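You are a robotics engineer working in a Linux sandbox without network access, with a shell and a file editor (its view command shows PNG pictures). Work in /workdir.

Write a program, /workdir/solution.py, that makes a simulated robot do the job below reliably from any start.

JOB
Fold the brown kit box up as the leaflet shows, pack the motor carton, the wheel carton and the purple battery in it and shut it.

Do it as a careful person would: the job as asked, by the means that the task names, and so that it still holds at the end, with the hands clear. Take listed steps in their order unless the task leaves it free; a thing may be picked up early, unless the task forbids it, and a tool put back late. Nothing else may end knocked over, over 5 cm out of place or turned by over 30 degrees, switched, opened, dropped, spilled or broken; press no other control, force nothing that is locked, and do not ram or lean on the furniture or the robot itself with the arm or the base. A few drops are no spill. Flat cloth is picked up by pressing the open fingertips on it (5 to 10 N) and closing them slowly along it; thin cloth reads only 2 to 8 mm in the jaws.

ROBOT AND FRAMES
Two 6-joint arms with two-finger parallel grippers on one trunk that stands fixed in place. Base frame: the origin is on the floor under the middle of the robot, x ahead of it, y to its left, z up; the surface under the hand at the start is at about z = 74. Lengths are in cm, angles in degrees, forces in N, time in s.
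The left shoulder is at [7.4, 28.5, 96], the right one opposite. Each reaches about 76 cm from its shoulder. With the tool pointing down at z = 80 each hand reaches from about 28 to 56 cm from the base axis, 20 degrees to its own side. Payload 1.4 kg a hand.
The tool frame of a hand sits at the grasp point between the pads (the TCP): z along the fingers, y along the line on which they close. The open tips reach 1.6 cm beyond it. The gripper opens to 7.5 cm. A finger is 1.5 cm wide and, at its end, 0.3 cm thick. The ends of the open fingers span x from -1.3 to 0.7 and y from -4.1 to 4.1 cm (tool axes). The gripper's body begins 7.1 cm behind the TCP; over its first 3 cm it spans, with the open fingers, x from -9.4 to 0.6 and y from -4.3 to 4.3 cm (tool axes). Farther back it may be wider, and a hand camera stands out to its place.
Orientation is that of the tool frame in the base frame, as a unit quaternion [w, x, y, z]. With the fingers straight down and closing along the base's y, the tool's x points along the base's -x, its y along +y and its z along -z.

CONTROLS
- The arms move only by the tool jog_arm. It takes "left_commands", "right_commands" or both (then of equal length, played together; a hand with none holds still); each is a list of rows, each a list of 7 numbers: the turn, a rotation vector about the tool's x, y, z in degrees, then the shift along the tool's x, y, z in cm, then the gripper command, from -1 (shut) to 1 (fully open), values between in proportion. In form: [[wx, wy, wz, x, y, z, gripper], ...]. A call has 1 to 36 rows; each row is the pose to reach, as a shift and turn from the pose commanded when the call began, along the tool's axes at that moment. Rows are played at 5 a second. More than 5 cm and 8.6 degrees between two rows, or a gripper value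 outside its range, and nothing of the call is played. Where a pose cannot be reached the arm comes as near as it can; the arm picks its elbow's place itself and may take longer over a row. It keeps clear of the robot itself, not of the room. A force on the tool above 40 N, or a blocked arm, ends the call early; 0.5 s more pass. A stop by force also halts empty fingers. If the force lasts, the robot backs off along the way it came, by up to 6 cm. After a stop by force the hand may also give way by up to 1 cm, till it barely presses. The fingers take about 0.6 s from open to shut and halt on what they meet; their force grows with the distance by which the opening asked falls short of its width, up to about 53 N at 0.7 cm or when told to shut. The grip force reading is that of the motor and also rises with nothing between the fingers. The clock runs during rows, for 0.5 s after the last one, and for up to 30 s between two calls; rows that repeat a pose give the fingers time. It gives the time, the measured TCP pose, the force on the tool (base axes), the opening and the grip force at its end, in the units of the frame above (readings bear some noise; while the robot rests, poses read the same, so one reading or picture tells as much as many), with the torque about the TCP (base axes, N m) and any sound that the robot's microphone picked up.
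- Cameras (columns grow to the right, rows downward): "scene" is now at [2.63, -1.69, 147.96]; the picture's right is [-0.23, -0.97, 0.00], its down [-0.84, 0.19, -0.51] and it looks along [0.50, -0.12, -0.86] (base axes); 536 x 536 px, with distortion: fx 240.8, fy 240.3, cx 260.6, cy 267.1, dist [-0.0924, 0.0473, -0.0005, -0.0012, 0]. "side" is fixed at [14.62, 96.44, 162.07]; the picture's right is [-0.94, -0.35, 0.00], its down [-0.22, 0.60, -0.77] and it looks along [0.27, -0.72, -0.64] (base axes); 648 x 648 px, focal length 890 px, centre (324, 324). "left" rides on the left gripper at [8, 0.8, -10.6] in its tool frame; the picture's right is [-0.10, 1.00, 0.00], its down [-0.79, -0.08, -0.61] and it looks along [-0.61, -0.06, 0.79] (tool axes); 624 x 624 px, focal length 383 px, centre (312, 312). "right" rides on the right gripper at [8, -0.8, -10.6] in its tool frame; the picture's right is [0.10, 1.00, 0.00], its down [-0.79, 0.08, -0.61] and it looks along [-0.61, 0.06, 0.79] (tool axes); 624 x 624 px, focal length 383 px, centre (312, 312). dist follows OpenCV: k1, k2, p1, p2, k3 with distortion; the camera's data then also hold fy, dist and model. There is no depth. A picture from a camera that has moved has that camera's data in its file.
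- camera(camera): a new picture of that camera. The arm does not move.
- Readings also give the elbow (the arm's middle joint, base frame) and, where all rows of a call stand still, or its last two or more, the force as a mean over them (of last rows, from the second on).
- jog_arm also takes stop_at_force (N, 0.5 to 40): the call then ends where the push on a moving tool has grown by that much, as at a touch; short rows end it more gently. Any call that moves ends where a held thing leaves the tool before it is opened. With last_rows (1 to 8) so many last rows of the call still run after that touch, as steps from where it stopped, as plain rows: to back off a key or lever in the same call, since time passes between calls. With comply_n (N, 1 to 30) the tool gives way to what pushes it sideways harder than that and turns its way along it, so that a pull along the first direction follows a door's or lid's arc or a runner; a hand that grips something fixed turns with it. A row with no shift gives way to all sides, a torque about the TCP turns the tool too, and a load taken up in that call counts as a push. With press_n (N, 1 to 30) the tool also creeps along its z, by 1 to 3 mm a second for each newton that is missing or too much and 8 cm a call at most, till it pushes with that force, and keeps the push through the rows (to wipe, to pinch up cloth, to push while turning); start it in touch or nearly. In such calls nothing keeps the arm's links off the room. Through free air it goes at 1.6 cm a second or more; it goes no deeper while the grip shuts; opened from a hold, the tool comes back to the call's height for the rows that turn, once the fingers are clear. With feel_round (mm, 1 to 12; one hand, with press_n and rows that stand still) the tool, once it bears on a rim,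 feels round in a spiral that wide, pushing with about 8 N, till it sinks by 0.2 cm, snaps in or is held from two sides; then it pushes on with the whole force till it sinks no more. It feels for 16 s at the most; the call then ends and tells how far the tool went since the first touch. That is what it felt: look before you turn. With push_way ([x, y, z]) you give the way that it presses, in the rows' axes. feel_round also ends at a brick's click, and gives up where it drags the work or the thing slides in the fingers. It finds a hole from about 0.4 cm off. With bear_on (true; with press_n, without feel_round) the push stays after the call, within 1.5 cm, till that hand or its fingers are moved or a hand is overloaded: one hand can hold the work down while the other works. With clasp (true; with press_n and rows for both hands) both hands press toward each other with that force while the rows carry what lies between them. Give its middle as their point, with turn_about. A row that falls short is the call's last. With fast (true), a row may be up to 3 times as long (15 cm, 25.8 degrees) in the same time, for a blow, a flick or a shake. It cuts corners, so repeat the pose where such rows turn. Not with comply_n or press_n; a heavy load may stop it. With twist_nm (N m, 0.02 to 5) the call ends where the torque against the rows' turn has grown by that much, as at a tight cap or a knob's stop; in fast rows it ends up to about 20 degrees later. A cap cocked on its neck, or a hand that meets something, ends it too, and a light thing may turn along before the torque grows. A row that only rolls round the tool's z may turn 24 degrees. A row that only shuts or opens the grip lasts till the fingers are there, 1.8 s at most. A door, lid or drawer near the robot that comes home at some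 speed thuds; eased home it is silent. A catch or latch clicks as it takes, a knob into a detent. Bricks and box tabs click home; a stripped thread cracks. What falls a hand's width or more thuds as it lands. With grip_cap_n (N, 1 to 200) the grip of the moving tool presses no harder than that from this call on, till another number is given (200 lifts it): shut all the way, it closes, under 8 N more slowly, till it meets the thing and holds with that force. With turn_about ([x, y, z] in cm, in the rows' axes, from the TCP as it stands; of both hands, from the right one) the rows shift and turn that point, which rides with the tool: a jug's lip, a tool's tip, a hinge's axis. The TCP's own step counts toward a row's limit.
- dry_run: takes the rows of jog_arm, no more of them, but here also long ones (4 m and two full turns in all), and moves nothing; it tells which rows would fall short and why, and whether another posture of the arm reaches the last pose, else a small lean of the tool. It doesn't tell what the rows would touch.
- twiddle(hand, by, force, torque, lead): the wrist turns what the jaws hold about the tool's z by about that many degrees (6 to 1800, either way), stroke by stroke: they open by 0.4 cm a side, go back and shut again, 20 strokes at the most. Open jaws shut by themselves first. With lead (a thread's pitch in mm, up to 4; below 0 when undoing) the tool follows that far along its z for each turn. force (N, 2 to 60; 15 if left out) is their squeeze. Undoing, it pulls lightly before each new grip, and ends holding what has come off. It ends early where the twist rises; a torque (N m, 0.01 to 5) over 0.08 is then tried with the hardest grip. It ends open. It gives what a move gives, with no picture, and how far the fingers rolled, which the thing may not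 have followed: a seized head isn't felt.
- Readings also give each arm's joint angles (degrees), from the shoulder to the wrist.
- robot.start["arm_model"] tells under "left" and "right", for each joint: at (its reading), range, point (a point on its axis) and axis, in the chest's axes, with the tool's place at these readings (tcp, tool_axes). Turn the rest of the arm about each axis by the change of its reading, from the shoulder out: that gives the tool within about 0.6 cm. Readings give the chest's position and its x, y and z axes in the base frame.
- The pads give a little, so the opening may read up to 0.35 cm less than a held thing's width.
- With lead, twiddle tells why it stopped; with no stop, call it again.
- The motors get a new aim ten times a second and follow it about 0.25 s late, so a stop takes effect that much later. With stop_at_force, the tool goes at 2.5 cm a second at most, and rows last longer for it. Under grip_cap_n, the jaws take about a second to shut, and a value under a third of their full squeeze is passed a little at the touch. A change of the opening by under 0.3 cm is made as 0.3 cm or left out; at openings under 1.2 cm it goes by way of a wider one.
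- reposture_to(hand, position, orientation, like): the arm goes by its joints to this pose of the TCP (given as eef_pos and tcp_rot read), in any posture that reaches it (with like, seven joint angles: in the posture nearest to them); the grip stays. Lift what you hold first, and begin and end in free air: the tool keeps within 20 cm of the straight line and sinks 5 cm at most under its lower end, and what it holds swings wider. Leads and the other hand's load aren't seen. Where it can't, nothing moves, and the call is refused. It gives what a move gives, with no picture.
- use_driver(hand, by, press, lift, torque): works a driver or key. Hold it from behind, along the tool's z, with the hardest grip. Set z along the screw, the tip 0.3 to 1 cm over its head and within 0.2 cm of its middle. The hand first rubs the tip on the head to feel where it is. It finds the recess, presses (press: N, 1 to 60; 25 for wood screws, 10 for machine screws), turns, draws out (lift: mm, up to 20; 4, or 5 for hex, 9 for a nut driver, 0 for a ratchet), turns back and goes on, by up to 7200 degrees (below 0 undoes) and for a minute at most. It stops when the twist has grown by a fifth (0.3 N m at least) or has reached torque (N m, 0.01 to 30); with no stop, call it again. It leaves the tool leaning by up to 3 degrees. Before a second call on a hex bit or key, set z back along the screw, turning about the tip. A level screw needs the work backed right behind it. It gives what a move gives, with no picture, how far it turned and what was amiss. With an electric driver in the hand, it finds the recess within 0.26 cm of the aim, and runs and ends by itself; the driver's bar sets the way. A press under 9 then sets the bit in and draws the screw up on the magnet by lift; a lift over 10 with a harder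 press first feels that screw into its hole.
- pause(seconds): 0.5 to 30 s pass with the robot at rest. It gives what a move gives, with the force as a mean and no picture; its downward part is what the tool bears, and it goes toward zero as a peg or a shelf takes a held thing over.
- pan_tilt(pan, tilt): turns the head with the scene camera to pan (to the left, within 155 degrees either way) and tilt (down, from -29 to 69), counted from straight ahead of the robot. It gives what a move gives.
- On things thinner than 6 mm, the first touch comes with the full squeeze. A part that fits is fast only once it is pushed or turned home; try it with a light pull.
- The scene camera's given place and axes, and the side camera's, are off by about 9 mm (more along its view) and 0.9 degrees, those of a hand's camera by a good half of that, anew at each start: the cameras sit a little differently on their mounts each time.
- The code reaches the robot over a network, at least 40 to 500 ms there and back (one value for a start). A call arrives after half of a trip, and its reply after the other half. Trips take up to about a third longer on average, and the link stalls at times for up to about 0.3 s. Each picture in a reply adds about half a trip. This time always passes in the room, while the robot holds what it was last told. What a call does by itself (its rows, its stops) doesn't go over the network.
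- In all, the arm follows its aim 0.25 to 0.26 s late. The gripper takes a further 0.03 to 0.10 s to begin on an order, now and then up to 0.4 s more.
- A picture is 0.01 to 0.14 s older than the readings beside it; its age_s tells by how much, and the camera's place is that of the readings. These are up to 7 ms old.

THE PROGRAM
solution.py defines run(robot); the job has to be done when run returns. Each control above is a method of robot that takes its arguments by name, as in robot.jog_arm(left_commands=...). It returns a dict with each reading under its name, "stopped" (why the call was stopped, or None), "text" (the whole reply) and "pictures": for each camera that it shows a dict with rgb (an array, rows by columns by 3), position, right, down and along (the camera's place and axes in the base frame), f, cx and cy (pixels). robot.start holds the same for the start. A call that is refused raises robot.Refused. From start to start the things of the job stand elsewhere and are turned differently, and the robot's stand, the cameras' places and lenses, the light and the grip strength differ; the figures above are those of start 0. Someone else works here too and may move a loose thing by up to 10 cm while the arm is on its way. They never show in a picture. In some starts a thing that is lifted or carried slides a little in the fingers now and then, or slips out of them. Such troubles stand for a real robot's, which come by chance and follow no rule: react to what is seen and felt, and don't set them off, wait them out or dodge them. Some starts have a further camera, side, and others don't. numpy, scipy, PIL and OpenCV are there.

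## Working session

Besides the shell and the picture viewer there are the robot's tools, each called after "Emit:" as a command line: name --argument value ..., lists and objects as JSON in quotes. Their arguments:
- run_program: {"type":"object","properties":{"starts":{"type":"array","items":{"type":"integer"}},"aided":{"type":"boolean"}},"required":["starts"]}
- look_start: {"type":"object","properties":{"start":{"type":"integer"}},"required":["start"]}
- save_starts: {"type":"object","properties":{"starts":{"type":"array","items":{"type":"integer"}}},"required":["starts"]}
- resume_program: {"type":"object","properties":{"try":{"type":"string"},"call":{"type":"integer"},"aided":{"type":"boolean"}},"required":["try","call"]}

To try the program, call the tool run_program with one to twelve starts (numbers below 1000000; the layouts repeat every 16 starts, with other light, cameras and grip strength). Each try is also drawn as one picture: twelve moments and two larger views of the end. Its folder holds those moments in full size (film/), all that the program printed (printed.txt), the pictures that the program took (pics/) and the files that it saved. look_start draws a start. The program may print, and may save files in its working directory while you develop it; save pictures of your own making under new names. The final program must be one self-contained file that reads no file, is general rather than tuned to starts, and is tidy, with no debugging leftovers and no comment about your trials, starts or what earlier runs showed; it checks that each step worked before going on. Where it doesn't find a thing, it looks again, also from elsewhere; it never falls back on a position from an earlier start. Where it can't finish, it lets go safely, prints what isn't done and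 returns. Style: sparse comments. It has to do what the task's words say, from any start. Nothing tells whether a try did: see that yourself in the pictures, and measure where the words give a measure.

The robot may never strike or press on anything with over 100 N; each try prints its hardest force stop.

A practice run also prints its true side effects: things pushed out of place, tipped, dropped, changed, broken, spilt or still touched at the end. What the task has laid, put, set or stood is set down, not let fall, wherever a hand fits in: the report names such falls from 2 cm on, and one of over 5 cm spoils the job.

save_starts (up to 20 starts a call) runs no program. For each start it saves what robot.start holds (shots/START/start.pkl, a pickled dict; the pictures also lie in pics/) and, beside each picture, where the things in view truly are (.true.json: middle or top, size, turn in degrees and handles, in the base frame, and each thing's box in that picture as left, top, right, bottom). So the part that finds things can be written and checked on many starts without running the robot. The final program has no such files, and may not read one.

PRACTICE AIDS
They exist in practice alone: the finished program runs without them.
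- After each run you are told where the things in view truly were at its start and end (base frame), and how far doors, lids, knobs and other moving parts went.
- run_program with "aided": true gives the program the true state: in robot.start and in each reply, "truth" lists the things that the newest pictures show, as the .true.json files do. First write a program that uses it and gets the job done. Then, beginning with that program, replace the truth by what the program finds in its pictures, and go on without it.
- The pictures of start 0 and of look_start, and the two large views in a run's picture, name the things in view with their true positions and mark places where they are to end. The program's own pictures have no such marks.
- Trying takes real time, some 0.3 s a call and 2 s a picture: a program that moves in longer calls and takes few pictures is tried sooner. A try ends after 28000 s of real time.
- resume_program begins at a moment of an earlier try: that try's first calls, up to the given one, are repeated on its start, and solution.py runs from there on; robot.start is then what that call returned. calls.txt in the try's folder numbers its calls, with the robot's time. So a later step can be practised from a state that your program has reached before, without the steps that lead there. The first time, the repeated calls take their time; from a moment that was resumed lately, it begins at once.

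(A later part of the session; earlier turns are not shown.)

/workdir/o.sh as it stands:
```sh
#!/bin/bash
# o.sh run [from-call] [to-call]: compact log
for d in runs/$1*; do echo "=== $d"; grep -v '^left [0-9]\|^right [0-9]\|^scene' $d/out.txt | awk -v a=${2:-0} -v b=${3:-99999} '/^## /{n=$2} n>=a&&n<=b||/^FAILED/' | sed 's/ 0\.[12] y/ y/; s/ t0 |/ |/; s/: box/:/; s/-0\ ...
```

```bash
cd /workdir && sed -n 301,600p dev/job.py; cat dev/pack.py
```

```text
def roll_front(body, box):
    """Pushes the front wall upright, rolls the inner wall over the ears, and squeezes the two till the tabs click."""
    wall, top, inner = (box.angles[n] for n in ('front wall', 'wall top', 'inner wall'))
    hold = holder(box, 'left', 0, 3, 38, 0)
    beside = on_flap(box, wall, top, inner, 2.7).shifted(-2 * box.R @ Y)
    land(body, 'right', [beside.eased(2 * Z), beside], hold)
    up = [on_flap(box, a, top + 3, inner + 3, 2.3, 3, room=np.interp(a, (35, 85), (0, 5)) if a > 35 else None) for a in np.arange(wall, 86, 10)]
    over = [on_flap(box, 91, a, 8, 2.2, 4.5, -a * 1.05, 4.6 - a / 25) for a in (10, 25, 40, 55) if a > top]
    down = [on_flap(box, 91, *row) for row in (
        (70, 9, 2.3, 5.5, -72, 1.8), (85, 10, 2.4, 6.5, -80, 0.9), (92, 22, 2.6, 7, -80, 0.3), (94, 32, 2.8, 7, -75, 0.1, 15),
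        (96, 42, 3.3, 6, -70, 0, 8), (96, 52, 4.2, 5, -70, 0, 3))]
    push(body, 'right', up + over + down + down[-1:] * 2, hold, step=0.6)
    body.go(right=astride(box, 0.5, 2.8).shifted(0.9 * box.R @ Y).but(F=-4 * Z), rows=3, hold=2)
    state(body, box, 'low', 'right')  #DEV
    seat_tabs(body, box, 0.5)
    leave(body)


def astride(box, height, gap=0.0):
    return box.aim((0, -8.3, height), tool(V(0.04, 0, -1), -X), gap, V(0, 0, 0), V(-0.2, 0, 1.6))


def seat_tabs(body, box, height):
    """Squeezes the doubled wall and strokes it downward with a light grip, till both tabs have clicked."""
    arm = body.arm['right']
    for _ in range(3):
        body.go(right=astride(box, height), rows=4, hold=3, grip_cap_n=200)
        state(body, box, 'shut', 'right')  #DEV
        body.go(right=astride(box, 0.5).but(F=-14 * Z), hold=4, grip_cap_n=7)
        state(body, box, 'seat', 'right')  #DEV
        if body.clicks >= 2 or arm.gap < 0.5:
            break
        if arm.gap < 1.3:
            height = 3.2
            body.go(right=[astride(box, 0.5), astride(box, 0.5, 1.8), astride(box, height, 1.8)], rows=2, grip_cap_n=200)
    height = box.local(arm.place())[2]
    body.go(right=[astride(box, height), astride(box, height, OPEN), astride(box, 11, OPEN)], rows=3, grip_cap_n=200)
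    box.angles.update(LOCKED)


def lock_front(body, box):
    body.swing(right=astride(box, 9, 4))
    body.go(right=astride(box, 3.2, 3), step=1.2)
    seat_tabs(body, box, 3.2)


def box_grip(box):
    return box.aim((1, -8.3, 1.2), tool(V(0.36, 0, -1), -X), 0, -3 * Z, V(-0.2, 0, 1.6))


def slide(body, box, *goal):
    """Moves the box that the right hand holds over the table; the goal may include a tilt."""
    path = [box_grip(b) for b in box.way_to(goal)]
    box.move(*goal)
    body.go(right=path, hold=2)


@contextlib.contextmanager
def holding(body, box, goal=None):
    """The right hand shuts on the doubled front wall and moves the box to the goal. Whatever happens then, it sets the box down again."""
    grip = box_grip(box)
    body.swing(right=grip.eased(7 * Z).but(gap=4))
    body.go(right=grip.eased().but(gap=4), step=1.2)
    body.go(right=grip, hold=4, grip_cap_n=200)
    state(body, box, 'taken', 'right')  #DEV
    if not 0.55 < body.arm['right'].gap < 1.35 or np.linalg.norm(body.arm['right'].place() - grip.p) > 2.5:
        raise Trouble('the front wall was missed')
    try:
        if goal is not None:
            slide(body, box, *goal)
        yield
    except Trouble:
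        body.recover(['left'])
        body.arm['right'].aim = body.arm['right'].aim.but(gap=0)
        raise
    finally:
        if box.tilt:
            slide(body, box, *box.place)
        let_go(body, 'right', 4)


def move_box(body, box, goal):
    with holding(body, box, goal):
        pass


def lid_place(body, box):
    return body.table.spot(box, 39, 10, 13.5, (-12, -14), (14, 34))


def fold_back_ears(body, box):
    with holding(body, box, lid_place(body, box)):
        flatten(body, box, 'back wall')
        for side in HANDS:
            if box.angles[side + ' back ear'] < 78:
                swing_ear(body, box, side + ' back ear')


def flap_grip(box, angles, slant=38):
    """The left hand shut on the lid's flap, from its free edge."""
    box = box.folded(angles)
    c = Crease(box, 'lid flap', 0, 3.95)
    way = c.way(box.angles['lid flap'])
    return box.aim(c.o + 1.3 * way, tool(X * sin(slant) - way * cos(slant), -X), 0, (0, 0, 0), V(-0.2, 0, 1.6))


def slope(box):
    return box.angles['back wall'] + box.angles['lid']


def take_flap(body, box):
    """Tips the box forward as far as it takes to get the lid off the table, and shuts the left hand on the flap."""
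    if slope(box) + box.angles['lid flap'] < 28:
        slide(body, box, *box.place, 33 - slope(box) - box.angles['lid flap'])
    first = flap_grip(box, {'back wall': box.angles['back wall'] - box.tilt / 12})
    body.swing(left=first.shifted(-5 * first.R[:, 2] + 6 * Z).but(gap=OPEN))
    body.go(left=[first.shifted(-5 * first.R[:, 2]).but(gap=OPEN), first.but(gap=OPEN)], step=1.2)
    body.go(left=first, rows=5, hold=3)
    state(body, box, 'pinched', *HANDS)  #DEV
    if not pinching(body, 'left'):
        raise Trouble('the flap was missed')


def lead_flap(body, box, path, **options):
    """Both hands go through rows of tilt, back wall, lid and flap angles and a pull."""
    boxes = [box.moved(*box.place, row[0]) for row in path]
    pulls = [flap_grip(b, dict(zip(('back wall', 'lid', 'lid flap'), row[1:4]))).but(F=b.R @ V(0, -1, 3) * row[4]) for b, row in zip(boxes, path)]
    body.go(left=pulls, right=[box_grip(b) for b in boxes], **options)
    box.move(*box.place, path[-1][0])


def raise_back(body, box):
    with holding(body, box, lid_place(body, box)):
        take_flap(body, box)
        rows = (0.6, 16, 9, 0, 0), (0.25, 30, 18, 0, 0), (0, 42, 26, 0, 0), (0, 58, 30, -5, 0.5), (0, 78, 34, -14, 1)
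        lead_flap(body, box, [(box.tilt * share, *row) for share, *row in rows], hold=2)
        state(body, box, 'up', *HANDS)  #DEV
        lead_flap(body, box, [(0, 56, 28, 0, 0), (0, 38, 10, 0, 0)])
        let_go(body, 'left', 5)
    box.angles.update({'back wall': 36, 'lid': 4, 'lid flap': 0})


def fold_flap(body, box, top=124):
    with holding(body, box, lid_place(body, box)):
        take_flap(body, box)
        lead_flap(body, box, [(0, 33, 5, a, 0) for a in np.linspace(box.angles['lid flap'], top, 11)], hold=2)
        set_crease(body, 15)
        state(body, box, 'flap', *HANDS)  #DEV
        lead_flap(body, box, [(0, 33, 5, a, 0) for a in np.linspace(top, 76, 4)])
        let_go(body, 'left', 4)
    box.angles.update({'back wall': 35, 'lid': 4, 'lid flap': 73})


def wing_grip(box, side, angle, slant, least=0, gap=0.0, clear=0.0):
    """The left hand's outer pad on a wing of the lid, from the wing's upper end. The jaws are rolled by the least angle or more."""
    c, up = Crease(box, side + ' lid wing', 26, 3.95), frames(box.angles)['lid'][0] @ Y
    way = c.way(max(angle, least))
    R = tool(-up * cos(slant) - way * sin(slant), -way)
    pad = V(0.6, -np.sign(R[:, 1] @ c.way(angle + 90)) * gap / 2, 1.6)
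    return box.aim(c.o + 2.2 * c.way(angle) - clear * c.way(angle + 90), R, gap, (0, 0, 0), pad)


def wing_roll(arm, box, side, top=112):
    """The merit of the best roll of a wing that is in reach, the way of the open jaws to it, and the grips along the roll."""
    now, best, room = box.angles[side + ' lid wing'], (0, [], []), 3 + 3 * box.tries[f'fold wing {side}']
    for skip, slant in itertools.product((0, 15, 30, 45), (14, 4, 28, 40, -6)):
        first = now + skip
        around = wing_grip(box, side, now, slant, first, 6, 3 * cos(skip))
        approach = [around.shifted(-4.5 * around.R[:, 2]), around]
        if top - skip / 4 > best[0] + 2 and all(arm.free(aim, room) for aim in approach):
            angles = np.linspace(first, top, 10)
            grips = list(itertools.takewhile(lambda grip: arm.free(grip, 5), (wing_grip(box, side, a, slant) for a in angles)))
            if grips and angles[len(grips) - 1] - skip / 4 > best[0]:
                approach += [wing_grip(box, side, a, slant, first, 3) for a in np.linspace(now, first, 3)]
                best = angles[len(grips) - 1] - skip / 4, approach, grips
    return best


def wing_place(body, box, side):
    """The place and tilt of the box at which the left wrist can roll that wing; None if it stands about as well."""
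    table = body.table
    merit = lambda b: wing_roll(body.arm['left'], b, side)[0] - abs(b.place - box.place) @ (0.5, 0.2, 0.25) - b.tilt / 4
    places = [box.moved(*p, max(steep - slope(box), 0)) for *p, steep in itertools.product((*range(35, 44, 3), box.place[0]), (6, 10), (0, 9, 18), (38, 50))]
    places = [b for b in places if table.gap(b.place, (-10, -10), (10, 10)) > 0 and b.place[0] > table.edge + 9 and b.outline()[:, 0].min() > STAND[0] + 1.5]
    if not places:
        raise Trouble('there is no room to turn the box')
    best = max(places, key=merit)
    print('wing place', side, V(*best.place, best.tilt, merit(best), merit(box)).round())  #DEV
    return V(*best.place, best.tilt) if merit(best) > merit(box) + 3 else None


def fold_wing(body, box, side):
    """Shuts the left hand on a wing and rolls the wrist."""
    with holding(body, box, wing_place(body, box, side)):
        _, approach, grips = wing_roll(body.arm['left'], box, side)
        if not grips:
            raise Trouble(f'the {side} wing is out of reach')
        body.swing(left=approach[0])
        body.go(left=approach[1:], step=1.2)
        body.go(left=grips[0], hold=3, grip_cap_n=50)
        body.go(left=grips[0], grip_cap_n=200)
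        state(body, box, f'pinched {len(grips)}', 'left')  #DEV
        if not pinching(body, 'left'):
            raise Trouble(f'the {side} wing was missed')
        body.go(left=grips, right=box_grip(box).but(F=-10 * Z), hold=2)
        set_crease(body, 10)
        state(body, box, 'wing', *HANDS)  #DEV
        body.go(left=grips[::-1][:6])
        let_go(body, 'left', 4)
    box.angles[side + ' lid wing'] = 56


def press_wing(body, box, side):
    """One fingertip pins the lid to the table, and the shutting jaws draw the other over the wing and press it flat."""
    inward = X * SIDE[side]

    def aim(gap, down=0.0, share=0.0, pin=3.6):
        lean = np.interp(gap, (1.8, 3.0, 5, OPEN), (14, 28, 29, 11))
        R = tool(-inward * sin(lean) - Z * cos(lean), Y)
        lid, place = frames({n: box.angles[n] * share for n in ('back wall', 'lid')})['lid']
        force = down * (np.interp(gap, (2, 3.5, 5, 6.5), (0, 0.15, 0.15, 0)) * inward - Z)
        return box.aim(lid @ (V(0, 22.5, CARD) - pin * inward) + place, R, gap, force, V(0, np.sign(R[:, 1] @ inward) * gap / 2, 1.6))
    wide = max(2.9 + 3.95 * cos(box.angles[side + ' lid wing']), 3.6)
    with holding(body, box, lid_place(body, box)):
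        body.swing(left=aim(OPEN, 0, 1, wide).shifted(8 * Z))
        hover = [aim(OPEN, 0, share, pin).shifted(0.7 * Z) for share, pin in ((1, wide), (0.5, wide), (0, wide), (0, 3.3))]
        body.go(left=hover, step=1.2, hold=2)
        body.go(left=[aim(OPEN), aim(OPEN, 14)], hold=1)
        state(body, box, 'pinned', 'left')  #DEV
        over = [aim(gap, 22) for gap in np.arange(7, 1.7, -0.4)]
        body.go(left=over + over[-1:] * 5 + [aim(1.8, 12)])
        state(body, box, 'pressed', 'left')  #DEV
        body.go(left=[aim(gap, 10) for gap in (3, 4, 5, 6, OPEN)] + [aim(OPEN), aim(OPEN).shifted(9 * Z)])
    box.angles.update({side + ' lid wing': 96, 'back wall': 1, 'lid': 1})


def on_lid(box, back, lid, radius, force=0.0, ahead=0.0):
    """The left hand's shut fingertips on the outside of the lid."""
    c = Crease(box.folded({'back wall': back}), 'lid', 0, radius)
    lean = np.interp(box.tilt + back + lid, (50, 100, 180), (58, 48, 25)) + box.tilt
    R = rot(X, -lean) @ tool(V(0.5, 0, -1), -X)
    return box.aim(c.at(lid) - 0.3 * c.way(lid + 90), R, 0, force * c.way(lid + 90) - ahead * Y, V(-0.2, 0, 1.6))


def round_lid(box, aim):
    """The left hand drawn back from the lid, and from there raised upright above it."""
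    back = aim.eased(rot(Z, box.place[2]) @ V(0, 7, 2))
    return back, back.shifted(10 * Z).but(R=tool(V(0.2, -0.4, -1), -X))


def shoehorn(box, lean):
    """The right hand astride the front wall: the outer finger is a stop for the box, the back of the inner one leads the flap in."""
    R, gap = rot(X, lean) @ tool(V(0.3, 0, -1), -X), 1.22 + lean / 40
    return box.aim((1, -8.9, 4.2), R, gap, Y, V(-0.2, -np.sign(R[1, 1]) * gap / 2, 1.6))


def shut_lid(body, box):
    """Pushes the lid over from behind, by short moves so as to notice a jam. The shoehorn is steepened once the flap has met it."""
    back, lid = box.angles['back wall'], box.angles['lid']
    height = lambda: box.local(body.arm['left'].place())[2]
    horn = shoehorn(box, 35)
    body.swing(right=horn.eased(box.R @ V(0, -3, 6)))
    body.go(right=[horn.eased(box.R @ V(0, -1, 0.5)), horn.eased()], step=1)
    behind = on_lid(box, back - 10, lid, 14)
    body.swing(left=round_lid(box, behind)[1])
    body.go(left=[round_lid(box, behind)[0], behind])
    up = [on_lid(box, *row) for row in ((back + 8, lid + 6, 13.5, 1), (62, 24, 12, 1.5), (78, 26, 9, 2.5), (90, 28, 6.5, 3.5)) if row[0] > back]
    body.go(left=up, right=horn, step=1.2, hold=2)
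    body.go(left=[on_lid(box, 90, a, 6.5, 4, 1.5) for a in (35, 44, 52, 58)], step=0.7, hold=2)
    state(body, box, 'down', *HANDS)  #DEV
    clear = bool(height() < 10.1)
    for lean, angle, force in ((35, 65, 4), (27, 72, 7), (19, 77, 10), (19, 81, 14), (13, 82, 19)) * clear:
        horn = shoehorn(box, lean)
        body.go(left=on_lid(box, 90, angle, 6.5, force, 1.5), right=horn, rows=3, hold=2)
        state(body, box, f'lean {lean} {force}', *HANDS)  #DEV
        if height() < 6.4:
            body.go(left=on_lid(box, 90, 90, 6.5, 12), right=horn.eased(-2.7 * horn.R[:, 2]), rows=6, hold=3)
            state(body, box, 'pressed', *HANDS)  #DEV
            leave(body, 10)
            box.angles.update({'back wall': 88, 'lid': 93, 'lid flap': 86})
            return
    body.go(left=[on_lid(box, *row) for row in ((90, 60, 6.5), (90, 28, 6.5), (70, 20, 9), (45, 10, 13))])
    body.go(left=list(round_lid(box, body.arm['left'].aim)), right=horn.eased(-8 * horn.R[:, 2]))
    box.angles.update({'back wall': 50, 'lid': 38 if clear else 22})
    raise Trouble('the lid jammed')


SPOTS = {'motor carton': (3.8, 0.8), 'wheel carton': (-3.4, 3.2), 'purple battery': (-3.4, -2.8)}


def item_grip(point, heading, tilt, gap, side=0.0):
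    """The jaws about a thing on the surface at that point, with the fingers pointing along the heading and down."""
    ahead = rot(Z, heading) @ X
    return Aim(point + 1.15 * Z, rot(ahead, side) @ tool(ahead * sin(tilt) - Z * cos(tilt), -ahead), gap, at=V(-0.2, 0, 1.0))


def crowding(grip, obstacles):
    """How many of the points lie where the fingers go."""
    x, y, z = ((obstacles - grip.tcp) @ grip.R).T
    return ((z < 1.9) & (x < 1.1) & (x > 0.93 * z - 3.2) & (abs(abs(y) - grip.gap / 2 - 0.25) < 0.7)).sum()


def choose_grip(arm, item, obstacles):
    """The grip on the thing that is in reach, least crowded and least askew, and the width that it shuts on."""
    options = []
    for quarter, tilt, side, spare in itertools.product(range(4), (22, 29, 36), (0, 9, -9, 18, -18), (2.4, 1.2)):
        width = item.size[1 - quarter % 2]
        grip = item_grip(item.foot, item.yaw + 90 * quarter, tilt, min(width + spare, OPEN), side)
        room = min(arm.room(grip), arm.room(grip.shifted(8 * Z)))
        cost = abs(side) / 9 + (tilt - 22) / 14 + 0.2 * width + 2 * (width > 5.5) - spare + max(12 - room, 0) / 3
        cost += 2 * min(crowding(grip, obstacles), 3) + 5 * (not arm.free(grip)) + 0.5 * (np.linalg.norm(rotvec(arm.aim.R.T @ grip.R)) > 25)
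        options.append((cost, len(options), grip, width))
    return min(options)[2:]


def choose_spot(box, item, width, others):
    """The free place in the box that is nearest to the one meant for the thing."""
    half, taken = V(width, item.size[:2].sum() - width) / 2, box.local(others)[:, :2]
    shifts = np.array(list(itertools.product(np.arange(-10, 10.1, 0.5), repeat=2)))
    spots = [p for p in SPOTS[item.name] + shifts if (abs(p - (0, 0.4)) + half < (7.3, 6.1)).all()]
    cost = lambda p: (abs(taken - p) < half + (1.5, 0.7)).all(1).sum() + 0.1 * np.linalg.norm(p - SPOTS[item.name])
    return box.at(*min(spots, key=cost), CARD)


def find(body, box, item):
    """Looks over the table from several places till the thing shows."""
    for x, y, heading in (33, -27, 0), (30, -30, -35), (41, -22, 10), (30, -8, 20), (*box.at(0, -12, 0)[:2], 80):
        ahead = rot(Z, heading) @ X
        body.swing(right=Aim((x, y, TABLE + 22), tool(0.25 * ahead - Z, -ahead), OPEN))
        if item.sight([body.view('right'), body.view('scene')], body.table):
            return
    raise Trouble(f'the {item} was not found')


def approach(body, box, item, others):
    """Brings the right hand over the thing till it is seen to lie where the fingers will go down."""
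    arm, walls, fill = body.arm['right'], box.outline(), 0
    for _ in range(6):
        if item.foot is None:
            find(body, box, item)
        grip, width = choose_grip(arm, item, np.vstack([walls[walls[:, 2] > TABLE + 1.2], others]))
        above = grip.shifted(-3 * grip.R[:, 2] + 5 * Z)
        if fill > 0.3 and np.linalg.norm(arm.aim.tcp - above.tcp) < 2.5 and np.linalg.norm(rotvec(arm.aim.R.T @ above.R)) < 25:
            return grip, width
        body.swing(right=above.but(gap=OPEN))
        fill = item.sight([body.view('right')], body.table)
        if not fill:
            item.foot = None
    raise Trouble(f'the {item} could not be made out')


def pack(body, box, item, items):
    arm = body.arm['right']
    others = np.vstack([np.zeros((0, 3))] + [other.top() for other in items if other is not item and other.foot is not None])
    grip, width = approach(body, box, item, others)
    if item.packed(box):
        return
    item.laid, held = False, grip.but(gap=0)
    holds = lambda: abs(arm.gap - width + 0.1) < 0.7
    body.go(right=[grip.shifted(4 * Z), grip], step=1.2, hold=1)
    body.go(right=held, hold=6, grip_cap_n=30)
    state(body, box, f'gripped {width}', 'right')  #DEV
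    spot = choose_spot(box, item, width, others)
    down = item_grip(spot, box.place[2] + 90, 24, 0)
    try:
        for aims, options in (held.shifted(7 * Z), {}), (down.shifted(7.5 * Z), {'by_joints': True}), ([down.shifted(Z), down.but(F=-3 * Z)], {'step': 0.8}):
            if holds():
                body.go(right=aims, hold=2, **options)
    except Trouble:
        if holds():
            body.go(right=[arm.aim.but(gap=0).shifted(2 * Z), held.shifted(7 * Z), held], hold=2)
        raise
    state(body, box, 'set', 'right')  #DEV
    if not holds():
        raise Trouble(f'the {item} is not in the fingers')
    free = down.but(gap=min(width + 1.4, OPEN))
    body.go(right=[down, free, free, free.shifted(4 * Z), free.shifted(8 * Z)], rows=2, grip_cap_n=200)
    item.foot, item.yaw, item.laid = spot, box.place[2] + 90 * (width == item.size[1]), True
```

Emit:
run_program --starts '[5,8,0,2]' --aided true

```text
start 5: the program ran to its end; ended at 870 s after 358 calls; force stops 1, the hardest at 40 N; side effects: none; picture: runs/128_start5/film.png
truly, at the start (base frame, cm): brown kit box middle [51.5, 9.0, 74.1], turned 26.0 degrees; motor carton middle [52.6, -17.8, 75.9], turned 80.0 degrees; brown kit box inside top [51.4, 9.2, 74.3], turned 26.0 degrees; wheel carton middle [59.9, -19.4, 75.6], turned 80.0 degrees; purple battery middle [67.3, -21.0, 75.2], turned 75.0 degrees; brown kit box left back ear middle [36.3, 13.9, 74.1], turned to 0.0 degrees (shut 90.0, open 0.0); brown kit box left side middle [41.0, 4.0, 74.1], turned to 0.0 degrees (shut 90.0, open 0.0); brown kit box left lid wing middle [32.4, 24.2, 74.1], turned to 0.0 degrees (shut 90.0, open 0.0); brown kit box left front ear middle [45.9, -6.1, 74.1], turned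 to -0.0 degrees (shut 90.0, open 0.0); brown kit box back wall middle [46.7, 19.0, 74.1], turned to -0.0 degrees (shut 90.0, open 0.0); brown kit box lid middle [42.1, 28.5, 74.1], turned to 0.0 degrees (shut 90.0, open 0.0); blue parts tray middle [59.9, -19.4, 74.6], turned 78.0 degrees; brown kit box inner wall middle [58.6, -5.9, 74.1], turned to 0.0 degrees (shut 90.0, open 0.0); brown kit box wall top middle [57.5, -3.5, 74.1], turned to -0.0 degrees (shut 90.0, open 0.0); brown kit box front wall middle [56.3, -1.0, 74.1], turned to -0.0 degrees (shut 90.0, open 0.0); brown kit box lid flap middle [37.7, 37.6, 74.1], turned to 0.0 degrees (shut 90.0, open 0.0)
truly, at the end (base frame, cm): brown kit box middle [44.5, 14.0, 74.1], turned 3.0 degrees; motor carton middle [52.6, -17.8, 75.9], turned 80.0 degrees; brown kit box inside top [44.5, 14.1, 74.3], turned 3.0 degrees; wheel carton middle [59.9, -19.4, 75.6], turned 80.0 degrees; purple battery middle [67.3, -21.0, 75.2], turned 75.0 degrees; brown kit box inner wall middle [45.1, 4.2, 79.8], turned to 78.1 degrees (shut 90.0, open 0.0); brown kit box wall top middle [45.2, 2.3, 78.3], turned to 17.5 degrees (shut 90.0, open 0.0); brown kit box left front ear middle [38.8, 5.2, 76.6], turned to 88.8 degrees (shut 90.0, open 0.0); brown kit box left back ear middle [34.0, 24.3, 76.5], turned to -13.6 degrees (shut 90.0, open 0.0); brown kit box front wall middle [45.1, 3.8, 76.1], turned to 52.3 degrees (shut 90.0, open 0.0); brown kit box left lid wing middle [32.7, 35.2, 74.2], turned to 1.0 degrees (shut 90.0, open 0.0); brown kit box lid middle [43.2, 35.6, 74.2], turned to -1.4 degrees (shut 90.0, open 0.0); brown kit box left side middle [35.3, 13.4, 76.6], turned to 88.8 degrees (shut 90.0, open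 0.0); brown kit box back wall middle [43.8, 25.0, 74.2], turned to 1.1 degrees (shut 90.0, open 0.0); brown kit box right front ear middle [51.4, 6.0, 76.7], turned to 88.7 degrees (shut 90.0, open 0.0); brown kit box lid flap middle [42.6, 45.6, 74.2], turned to 0.2 degrees (shut 90.0, open 0.0)
truly, parts that move: brown kit box left back ear turns from 90 (shut) to 0 (open) degrees: 0 at the start, -28.5 to 1.4 on the way, -13.6 at the end; brown kit box left side turns from 90 (shut) to 0 (open) degrees: 0 at the start, 0 to 148.2 on the way, 88.8 at the end; brown kit box left lid wing turns from 90 (shut) to 0 (open) degrees: 0 at the start, 0 to 1.4 on the way, 1 at the end; brown kit box left front ear turns from 90 (shut) to 0 (open) degrees: -0 at the start, -27.9 to 167.5 on the way, 88.8 at the end; brown kit box back wall turns from 90 (shut) to 0 (open) degrees: -0 at the start, -0.2 to 16.1 on the way, 1.1 at the end; brown kit box lid turns from 90 (shut) to 0 (open) degrees: 0 at the start, -1.5 to 3.7 on the way, -1.4 at the end; brown kit box inner wall turns from 90 (shut) to 0 (open) degrees: 0 at the start, 0 to 133.1 on the way, 78.1 at the end; brown kit box wall top turns from 90 (shut) to 0 (open) degrees: -0 at the start, -11.3 to 98.4 on the way, 17.5 at the end

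start 8: the program ran to its end; ended at 1996 s after 782 calls; force stops 0; side effects: none; picture: runs/128_start8/film.png
truly, at the start (base frame, cm): brown kit box middle [34.3, 9.9, 74.1], turned 4.0 degrees; motor carton middle [51.2, -14.2, 75.9], turned -49.0 degrees; brown kit box inside top [34.3, 10.0, 74.3], turned 4.0 degrees; wheel carton middle [45.4, -18.9, 75.6], turned -49.0 degrees; purple battery middle [39.5, -23.6, 75.2], turned -54.0 degrees; brown kit box front wall middle [35.0, -1.2, 74.1], turned to -0.0 degrees (shut 90.0, open 0.0); brown kit box left side middle [22.7, 9.1, 74.1], turned to 0.0 degrees (shut 90.0, open 0.0); brown kit box back wall middle [33.6, 20.9, 74.1], turned to -0.0 degrees (shut 90.0, open 0.0); brown kit box wall top middle [35.2, -3.9, 74.1], turned to -0.0 degrees (shut 90.0, open 0.0); brown kit box right side middle [45.8, 10.6, 74.1], turned to 0.0 degrees (shut 90.0, open 0.0); brown kit box left front ear middle [23.5, -2.1, 74.1], turned to -0.0 degrees (shut 90.0, open 0.0); brown kit box inner wall middle [35.3, -6.6, 74.1], turned to 0.0 degrees (shut 90.0, open 0.0); brown kit box left back ear middle [22.0, 20.1, 74.1], turned to 0.0 degrees (shut 90.0, open 0.0); brown kit box right front ear middle [46.5, -0.6, 74.1], turned to -0.0 degrees (shut 90.0, open 0.0); brown kit box right back ear middle [45.1, 21.6, 74.1], turned to 0.0 degrees (shut 90.0, open 0.0); blue parts tray middle [45.4, -18.9, 74.6], turned -51.0 degrees
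truly, at the end (base frame, cm): brown kit box middle [36.7, 7.5, 74.1], turned 0.0 degrees; motor carton middle [40.5, 7.8, 75.8], turned 88.0 degrees; brown kit box inside top [36.7, 7.7, 74.3], turned 0.0 degrees; wheel carton middle [33.2, 10.5, 75.5], turned 2.0 degrees; purple battery middle [33.0, 4.3, 75.1], turned 90.0 degrees; brown kit box lid flap middle [36.8, 31.2, 89.6], turned to 70.5 degrees (shut 90.0, open 0.0); brown kit box left lid wing middle [28.4, 25.2, 83.7], turned to 100.3 degrees (shut 90.0, open 0.0); brown kit box wall top middle [36.7, -0.8, 79.0], turned to 79.5 degrees (shut 90.0, open 0.0); brown kit box lid middle [36.8, 26.3, 82.1], turned to 17.0 degrees (shut 90.0, open 0.0); brown kit box left front ear middle [30.5, -0.8, 76.5], turned to 89.6 degrees (shut 90.0, open 0.0); brown kit box front wall middle [36.7, -1.1, 76.6], turned to 89.5 degrees (shut 90.0, open 0.0); brown kit box inner wall middle [36.7, -0.4, 76.7], turned to 99.5 degrees (shut 90.0, open 0.0); brown kit box right lid wing middle [45.2, 25.2, 83.7], turned to 100.2 degrees (shut 90.0, open 0.0); brown kit box right front ear middle [42.8, -0.8, 76.5], turned to 89.6 degrees (shut 90.0, open 0.0); brown kit box left side middle [27.6, 7.6, 76.6], turned to 91.6 degrees (shut 90.0, open 0.0); brown kit box left back ear middle [30.3, 15.6, 76.5], turned to 96.1 degrees (shut 90.0, open 0.0)
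truly, parts that move: brown kit box front wall turns from 90 (shut) to 0 (open) degrees: -0 at the start, -0.1 to 90.6 on the way, 89.5 at the end; brown kit box left side turns from 90 (shut) to 0 (open) degrees: 0 at the start, 0 to 148.8 on the way, 91.6 at the end; brown kit box back wall turns from 90 (shut) to 0 (open) degrees: -0 at the start, -0.1 to 69 on the way, 28.2 at the end; brown kit box wall top turns from 90 (shut) to 0 (open) degrees: -0 at the start, -0 to 98.3 on the way, 79.5 at the end; brown kit box right side turns from 90 (shut) to 0 (open) degrees: 0 at the start, 0 to 149.4 on the way, 91.6 at the end; brown kit box left front ear turns from 90 (shut) to 0 (open) degrees: -0 at the start, -30.6 to 170.2 on the way, 89.6 at the end; brown kit box inner wall turns from 90 (shut) to 0 (open) degrees: 0 at the start, 0 to 111.1 on the way, 99.5 at the end; brown kit box left back ear turns from 90 (shut) to 0 (open) degrees: 0 at the start, -31.2 to 169.1 on the way, 96.1 at the end

start 0: the program ran to its end; ended at 1144 s after 451 calls; force stops 0; side effects: none; picture: runs/128_start0/film.png
truly, at the start (base frame, cm): brown kit box middle [47.5, 4.8, 74.1], turned 3.0 degrees; motor carton middle [43.5, -32.7, 75.9], turned 139.0 degrees; brown kit box inside top [47.5, 5.0, 74.3], turned 3.0 degrees; wheel carton middle [48.7, -27.3, 75.6], turned 139.0 degrees; purple battery middle [53.9, -21.9, 75.2], turned 134.0 degrees; brown kit box left side middle [35.9, 4.3, 74.1], turned to 0.0 degrees (shut 90.0, open 0.0); brown kit box left front ear middle [36.5, -6.9, 74.1], turned to -0.0 degrees (shut 90.0, open 0.0); brown kit box left back ear middle [35.5, 15.3, 74.1], turned to 0.0 degrees (shut 90.0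, open 0.0); blue parts tray middle [48.7, -27.3, 74.6], turned 137.0 degrees; brown kit box inner wall middle [48.2, -11.7, 74.1], turned to 0.0 degrees (shut 90.0, open 0.0); brown kit box wall top middle [48.1, -9.0, 74.1], turned to -0.0 degrees (shut 90.0, open 0.0); brown kit box front wall middle [48.0, -6.2, 74.1], turned to -0.0 degrees (shut 90.0, open 0.0); brown kit box back wall middle [47.0, 15.9, 74.1], turned to -0.0 degrees (shut 90.0, open 0.0); brown kit box left lid wing middle [36.0, 26.3, 74.1], turned to 0.0 degrees (shut 90.0, open 0.0); brown kit box lid middle [46.5, 26.4, 74.1], turned to 0.0 degrees (shut 90.0, open 0.0); brown kit box right side middle [59.0, 5.3, 74.1], turned to 0.0 degrees (shut 90.0, open 0.0)
truly, at the end (base frame, cm): brown kit box middle [40.4, 8.3, 74.1], turned -4.0 degrees; motor carton middle [43.6, 8.9, 75.8], turned -94.0 degrees; brown kit box inside top [40.4, 8.5, 74.3], turned -4.0 degrees; wheel carton middle [36.7, 11.3, 75.5], turned -93.0 degrees; purple battery middle [36.3, 4.9, 75.1], turned -93.0 degrees; brown kit box wall top middle [39.9, 0.0, 79.0], turned to 83.0 degrees (shut 90.0, open 0.0); brown kit box left front ear middle [33.7, 0.4, 76.6], turned to 89.6 degrees (shut 90.0, open 0.0); brown kit box front wall middle [39.9, -0.3, 76.6], turned to 89.4 degrees (shut 90.0, open 0.0); brown kit box lid flap middle [40.0, 0.8, 77.0], turned to 87.0 degrees (shut 90.0, open 0.0); brown kit box inner wall middle [39.9, 0.4, 76.7], turned to 96.0 degrees (shut 90.0, open 0.0); brown kit box left back ear middle [34.5, 17.1, 76.6], turned to 89.7 degrees (shut 90.0, open 0.0); brown kit box back wall middle [41.0, 17.1, 76.6], turned to 87.4 degrees (shut 90.0, open 0.0); brown kit box lid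 middle [40.5, 9.0, 78.9], turned to 92.6 degrees (shut 90.0, open 0.0); brown kit box right front ear middle [46.1, -0.4, 76.6], turned to 89.6 degrees (shut 90.0, open 0.0); brown kit box left lid wing middle [32.0, 9.3, 77.1], turned to 95.6 degrees (shut 90.0, open 0.0); brown kit box left side middle [31.3, 8.9, 76.6], turned to 89.6 degrees (shut 90.0, open 0.0)
truly, parts that move: brown kit box left side turns from 90 (shut) to 0 (open) degrees: 0 at the start, -0.1 to 148.2 on the way, 89.6 at the end; brown kit box left front ear turns from 90 (shut) to 0 (open) degrees: -0 at the start, -28.1 to 171.3 on the way, 89.6 at the end; brown kit box left back ear turns from 90 (shut) to 0 (open) degrees: 0 at the start, -28.7 to 170 on the way, 89.7 at the end; brown kit box inner wall turns from 90 (shut) to 0 (open) degrees: 0 at the start, 0 to 110.5 on the way, 96 at the end; brown kit box wall top turns from 90 (shut) to 0 (open) degrees: -0 at the start, -0 to 97.8 on the way, 83 at the end; brown kit box front wall turns from 90 (shut) to 0 (open) degrees: -0 at the start, -0.4 to 90.6 on the way, 89.4 at the end; brown kit box back wall turns from 90 (shut) to 0 (open) degrees: -0 at the start, -0.3 to 90.6 on the way, 87.4 at the end; brown kit box left lid wing turns from 90 (shut) to 0 (open) degrees: 0 at the start, 0 to 172 on the way, 95.6 at the end

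start 2: the program ran to its end; ended at 1241 s after 470 calls; force stops 0; side effects: none; picture: runs/128_start2/film.png
truly, at the start (base frame, cm): brown kit box middle [49.2, 17.0, 74.1], turned 1.0 degrees; motor carton middle [49.7, -8.0, 75.9], turned 0.0 degrees; brown kit box inside top [49.2, 17.2, 74.3], turned 1.0 degrees; wheel carton middle [49.5, -15.5, 75.6], turned 0.0 degrees; purple battery middle [49.3, -23.0, 75.2], turned -5.0 degrees; brown kit box left side middle [37.6, 16.8, 74.1], turned to 0.0 degrees (shut 90.0, open 0.0); brown kit box left back ear middle [37.4, 27.8, 74.1], turned to 0.0 degrees (shut 90.0, open 0.0); brown kit box left front ear middle [37.9, 5.5, 74.1], turned to -0.0 degrees (shut 90.0, open 0.0); brown kit box back wall middle [48.9, 28.1, 74.1], turned to -0.0 degrees (shut 90.0, open 0.0); blue parts tray middle [49.5, -15.5, 74.6], turned -2.0 degrees; brown kit box front wall middle [49.5, 6.0, 74.1], turned to -0.0 degrees (shut 90.0, open 0.0); brown kit box left lid wing middle [38.1, 38.7, 74.1], turned to 0.0 degrees (shut 90.0, open 0.0); brown kit box inner wall middle [49.6, 0.5, 74.1], turned to 0.0 degrees (shut 90.0, open 0.0); brown kit box wall top middle [49.5, 3.2, 74.1], turned to -0.0 degrees (shut 90.0, open 0.0); brown kit box lid middle [48.7, 38.7, 74.1], turned to 0.0 degrees (shut 90.0, open 0.0); brown kit box right side middle [60.8, 17.3, 74.1], turned to 0.0 degrees (shut 90.0, open 0.0)
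truly, at the end (base frame, cm): brown kit box middle [40.3, 9.7, 74.1], turned -5.0 degrees; motor carton middle [44.3, 9.6, 75.8], turned 85.0 degrees; brown kit box inside top [40.3, 9.8, 74.3], turned -5.0 degrees; wheel carton middle [37.3, 13.1, 75.5], turned -6.0 degrees; purple battery middle [36.7, 7.0, 75.1], turned 85.0 degrees; brown kit box wall top middle [39.6, 1.4, 79.0], turned to 81.4 degrees (shut 90.0, open 0.0); brown kit box left front ear middle [33.4, 1.9, 76.6], turned to 89.6 degrees (shut 90.0, open 0.0); brown kit box front wall middle [39.5, 1.0, 76.6], turned to 89.5 degrees (shut 90.0, open 0.0); brown kit box inner wall middle [39.6, 1.7, 76.7], turned to 97.7 degrees (shut 90.0, open 0.0); brown kit box lid flap middle [39.6, 2.2, 76.3], turned to 85.0 degrees (shut 90.0, open 0.0); brown kit box left back ear middle [34.7, 18.6, 76.6], turned to 89.6 degrees (shut 90.0, open 0.0); brown kit box back wall middle [41.1, 18.4, 76.6], turned to 87.6 degrees (shut 90.0, open 0.0); brown kit box right front ear middle [45.8, 0.8, 76.6], turned to 89.6 degrees (shut 90.0, open 0.0); brown kit box lid middle [40.4, 10.4, 78.6], turned to 94.8 degrees (shut 90.0, open 0.0); brown kit box left side middle [31.2, 10.5, 76.6], turned to 89.7 degrees (shut 90.0, open 0.0); brown kit box left lid wing middle [31.8, 10.9, 76.8], turned to 94.1 degrees (shut 90.0, open 0.0)
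truly, parts that move: brown kit box left side turns from 90 (shut) to 0 (open) degrees: 0 at the start, 0 to 149.7 on the way, 89.7 at the end; brown kit box left back ear turns from 90 (shut) to 0 (open) degrees: 0 at the start, -35.4 to 169.5 on the way, 89.6 at the end; brown kit box left front ear turns from 90 (shut) to 0 (open) degrees: -0 at the start, -34.9 to 166.8 on the way, 89.6 at the end; brown kit box back wall turns from 90 (shut) to 0 (open) degrees: -0 at the start, -0.1 to 90.6 on the way, 87.6 at the end; brown kit box front wall turns from 90 (shut) to 0 (open) degrees: -0 at the start, -0.1 to 90.6 on the way, 89.5 at the end; brown kit box left lid wing turns from 90 (shut) to 0 (open) degrees: 0 at the start, 0 to 170.8 on the way, 94.1 at the end; brown kit box inner wall turns from 90 (shut) to 0 (open) degrees: 0 at the start, 0 to 108.7 on the way, 97.7 at the end; brown kit box wall top turns from 90 (shut) to 0 (open) degrees: -0 at the start, -0 to 97.7 on the way, 81.4 at the end
```

```bash
cd /workdir && ls runs | tail -8 && ./o.sh 128_start0 | grep 'look\|^##\|sight\|FAILED\|!!\|gauge\|edge' 
```

```text
123_start8
123_start9
124_start9
125_start9
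128_start0
128_start2
128_start5
128_start8
edge 25.0 end -52.5 foot [200.  200.  200.  200.   67.5  67.5  67.5  67.5 200.  200. ] [array([-2.9, -0.3,  1.2,  1.7, -1.9,  6. ]), array([ 1.2, -0.1,  0.8, -1.8,  1. ,  0.3])]
gauge [-0.51  0.53  1.36]
## 35 start far side
[49 130s] look q 1.33 at [38.7 11.2  4.5] moved [ 0.1 -0.3  0.1] RS 20 RBE 34
## 49 raise side right
[62 155s] look q 1.35 at [38.4 11.3  4.7] moved [-0.3  0.1  0.2] RS 48 RBE 35
## 62 bend side right
[80 218s] look q 1.36 at [38.5 11.   4.8] moved [ 0.  -0.3  0.1] RS 87 RFE -18
## 80 start near side
[101 258s] look q 1.41 at [38.4 10.8  4.5] moved [-0.1 -0.3 -0.3] LS 29 RS 87 RFE -18
## 101 raise side left
[114 283s] look q 1.43 at [38.7 10.6  5.4] moved [ 0.3 -0.1  0.9] LS 55 RS 86 RFE -18
## 114 bend side left
[132 348s] look q 1.51 at [39.1 10.8  4.9] moved [ 0.5  0.2 -0.6] LS 86 LFE -14 LBE -14 RS 86 RFE -18
## 132 fold front ear left
[152 384s] look q 1.52 at [39.9 10.9  4.8] moved [ 0.8  0.1 -0.1] LS 88 LFE 90 LBE -14 RS 86 RFE -18
## 152 fold front ear right
[172 422s] look q 1.57 at [39.3 11.3  4.5] moved [-0.6  0.4 -0.3] LS 89 LFE 90 LBE -14 RS 87 RFE 91
## 172 start front
[193 462s] look q 1.51 at [39.  11.3  4.9] moved [-0.3  0.   0.4] FW 17 LS 88 LFE 90 LBE -14 RS 87 RFE 90
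## 193 roll front
   !! 198 stopped in row 4 (right hand): the held thing left the tool
   !! 201 heard: click, click
[213 508s] look q 1.66 at [39.  11.1  5. ] moved [-0.  -0.2  0. ] LBE -13
## 213 fold back ears
[235 571s] look q 1.63 at [39.  11.2  4.9] moved [ 0.1  0.  -0. ] LBE 90 RBE 92
## 235 raise back
[254 623s] look q 1.71 at [39.2 11.   4.4] moved [ 0.1 -0.2 -0.5] BW 34 LID 8 LBE 90 RBE 92
## 254 fold wing left
[276 685s] look q 1.74 at [39.2  6.1 18.5] moved [0.1 0.1 0.5] BW 34 LID 7 LBE 91 LLW 60 RBE 91
## 276 fold wing right
[296 745s] look q 1.70 at [39.3  6.2 18.3] moved [ 0.1  0.  -0.3] BW 34 LBE 91 LLW 63 RBE 92 RLW 51
## 296 press wing left
[314 791s] look q 1.67 at [39.6  9.5  0. ] moved [ 0.1 -0.5  0. ] LBE 90 LLW 96 RBE 92 RLW 52
## 314 press wing right
[331 835s] look q 1.70 at [39.7  9.4  0.2] moved [ 0.  -0.1  0.1] LBE 91 LLW 96 RBE 92 RLW 95
## 331 raise back
[350 886s] look q 1.73 at [39.8  9.2 -0.5] moved [ 0.1 -0.2 -0.7] BW 35 LID 6 LBE 90 LLW 98 RBE 92 RLW 95
## 350 fold flap
[369 953s] look q 1.70 at [39.8  9.1 -1. ] moved [ 0.1 -0.  -0.4] BW 32 LID 5 FLAP 78 LBE 90 LLW 98 RBE 92 RLW 94
     sight wheel carton 0.16 [ 47.8 -24.1] 153 [4.4 2.4 4.4] err [-0.3  2.7] 12 z [74.4, 76.8] t 0
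## 369 pack motor carton
     sight motor carton 0.96 [ 43.6 -32.3] 139  err [ 0.6 -0.1] -2 z [74.4, 77.4] t 0
     sight motor carton 0.93 [ 43.4 -32. ] 140  err [0.4 0.1] 0 z [74.4, 77.4] t 0
[387 992s] look q 1.72 at [39.8  9.  -1. ] moved [ 0.  -0.1  0. ] BW 33 LID 5 FLAP 78 LBE 91 LLW 98 RBE 92 RLW 94
     sight motor carton 0.98 [43.2  9.5] 89  err [ 0.1 -0.4] 0 z [74.3, 77.3] t 0
     sight wheel carton 0.14 [ 48.3 -24.5] 159 [4.4 2.4 4.4] err [0.1 2.2] 19 z [74.4, 76.8] t 0
## 387 pack wheel carton
     sight wheel carton 0.96 [ 48.7 -26.7] 49  err [0.5 0.1] -1 z [74.4, 76.8] t 0
     sight wheel carton 0.95 [ 48.7 -26.7] 49  err [0.5 0. ] -1 z [74.4, 76.8] t 0
[404 1030s] look q 1.72 at [39.8  9.  -1. ] moved [-0. -0. -0.] BW 32 LID 5 FLAP 78 LBE 90 LLW 98 RBE 92 RLW 94
     sight motor carton 0.98 [43.2  9.6] 90  err [ 0.1 -0.3] 0 z [74.3, 77.3] t 0
     sight wheel carton 0.97 [36.1 11.7] 89  err [ 0.  -0.3] 0 z [74.3, 76.7] t 0
## 404 pack purple battery
     sight purple battery 0.73 [ 53.9 -21.2] 137  err [0.5 0.2] 1 z [74.4, 76.1] t 0
[418 1060s] look q 1.69 at [39.8  9.1 -1. ] moved [-0.   0.1 -0. ] BW 33 LID 5 FLAP 78 LBE 90 LLW 98 RBE 92 RLW 94
     sight motor carton 0.98 [42.9  9.8] 90  err [-0.2 -0.1] 1 z [74.3, 77.3] t 0
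     sight wheel carton 0.97 [35.9 11.8] 1  err [-0.2 -0.3] 2 z [74.3, 76.7] t 0
## 418 pack purple battery
     sight purple battery 0.73 [ 52.9 -21.9] 133  err [0.6 0.2] -1 z [74.4, 76.1] t 0
[433 1098s] look q 1.72 at [39.8  9.1 -1. ] moved [ 0.   0.  -0.1] BW 32 LID 6 FLAP 78 LBE 89 LLW 98 RBE 92 RLW 94
     sight motor carton 0.98 [43.2  9.5] 89  err [ 0.1 -0.3] 0 z [74.3, 77.3] t 0
     sight wheel carton 0.97 [36.1 11.5] 1  err [ 0.  -0.5] 2 z [74.3, 76.7] t 0
     sight purple battery 0.58 [36.  6.] 89  err [0.1 0.3] -1 z [74.3, 76.0] t 0
## 433 shut lid
[451 1144s] look q 1.86 at [39.8  8.7 -1.9] moved [-0.1 -0.3 -0.9] BW 87 LID 93 FLAP 117(TRUE 87) LBE 85 LLW 84(TRUE 96) RBE 87 RLW 84(TRUE 95)
```

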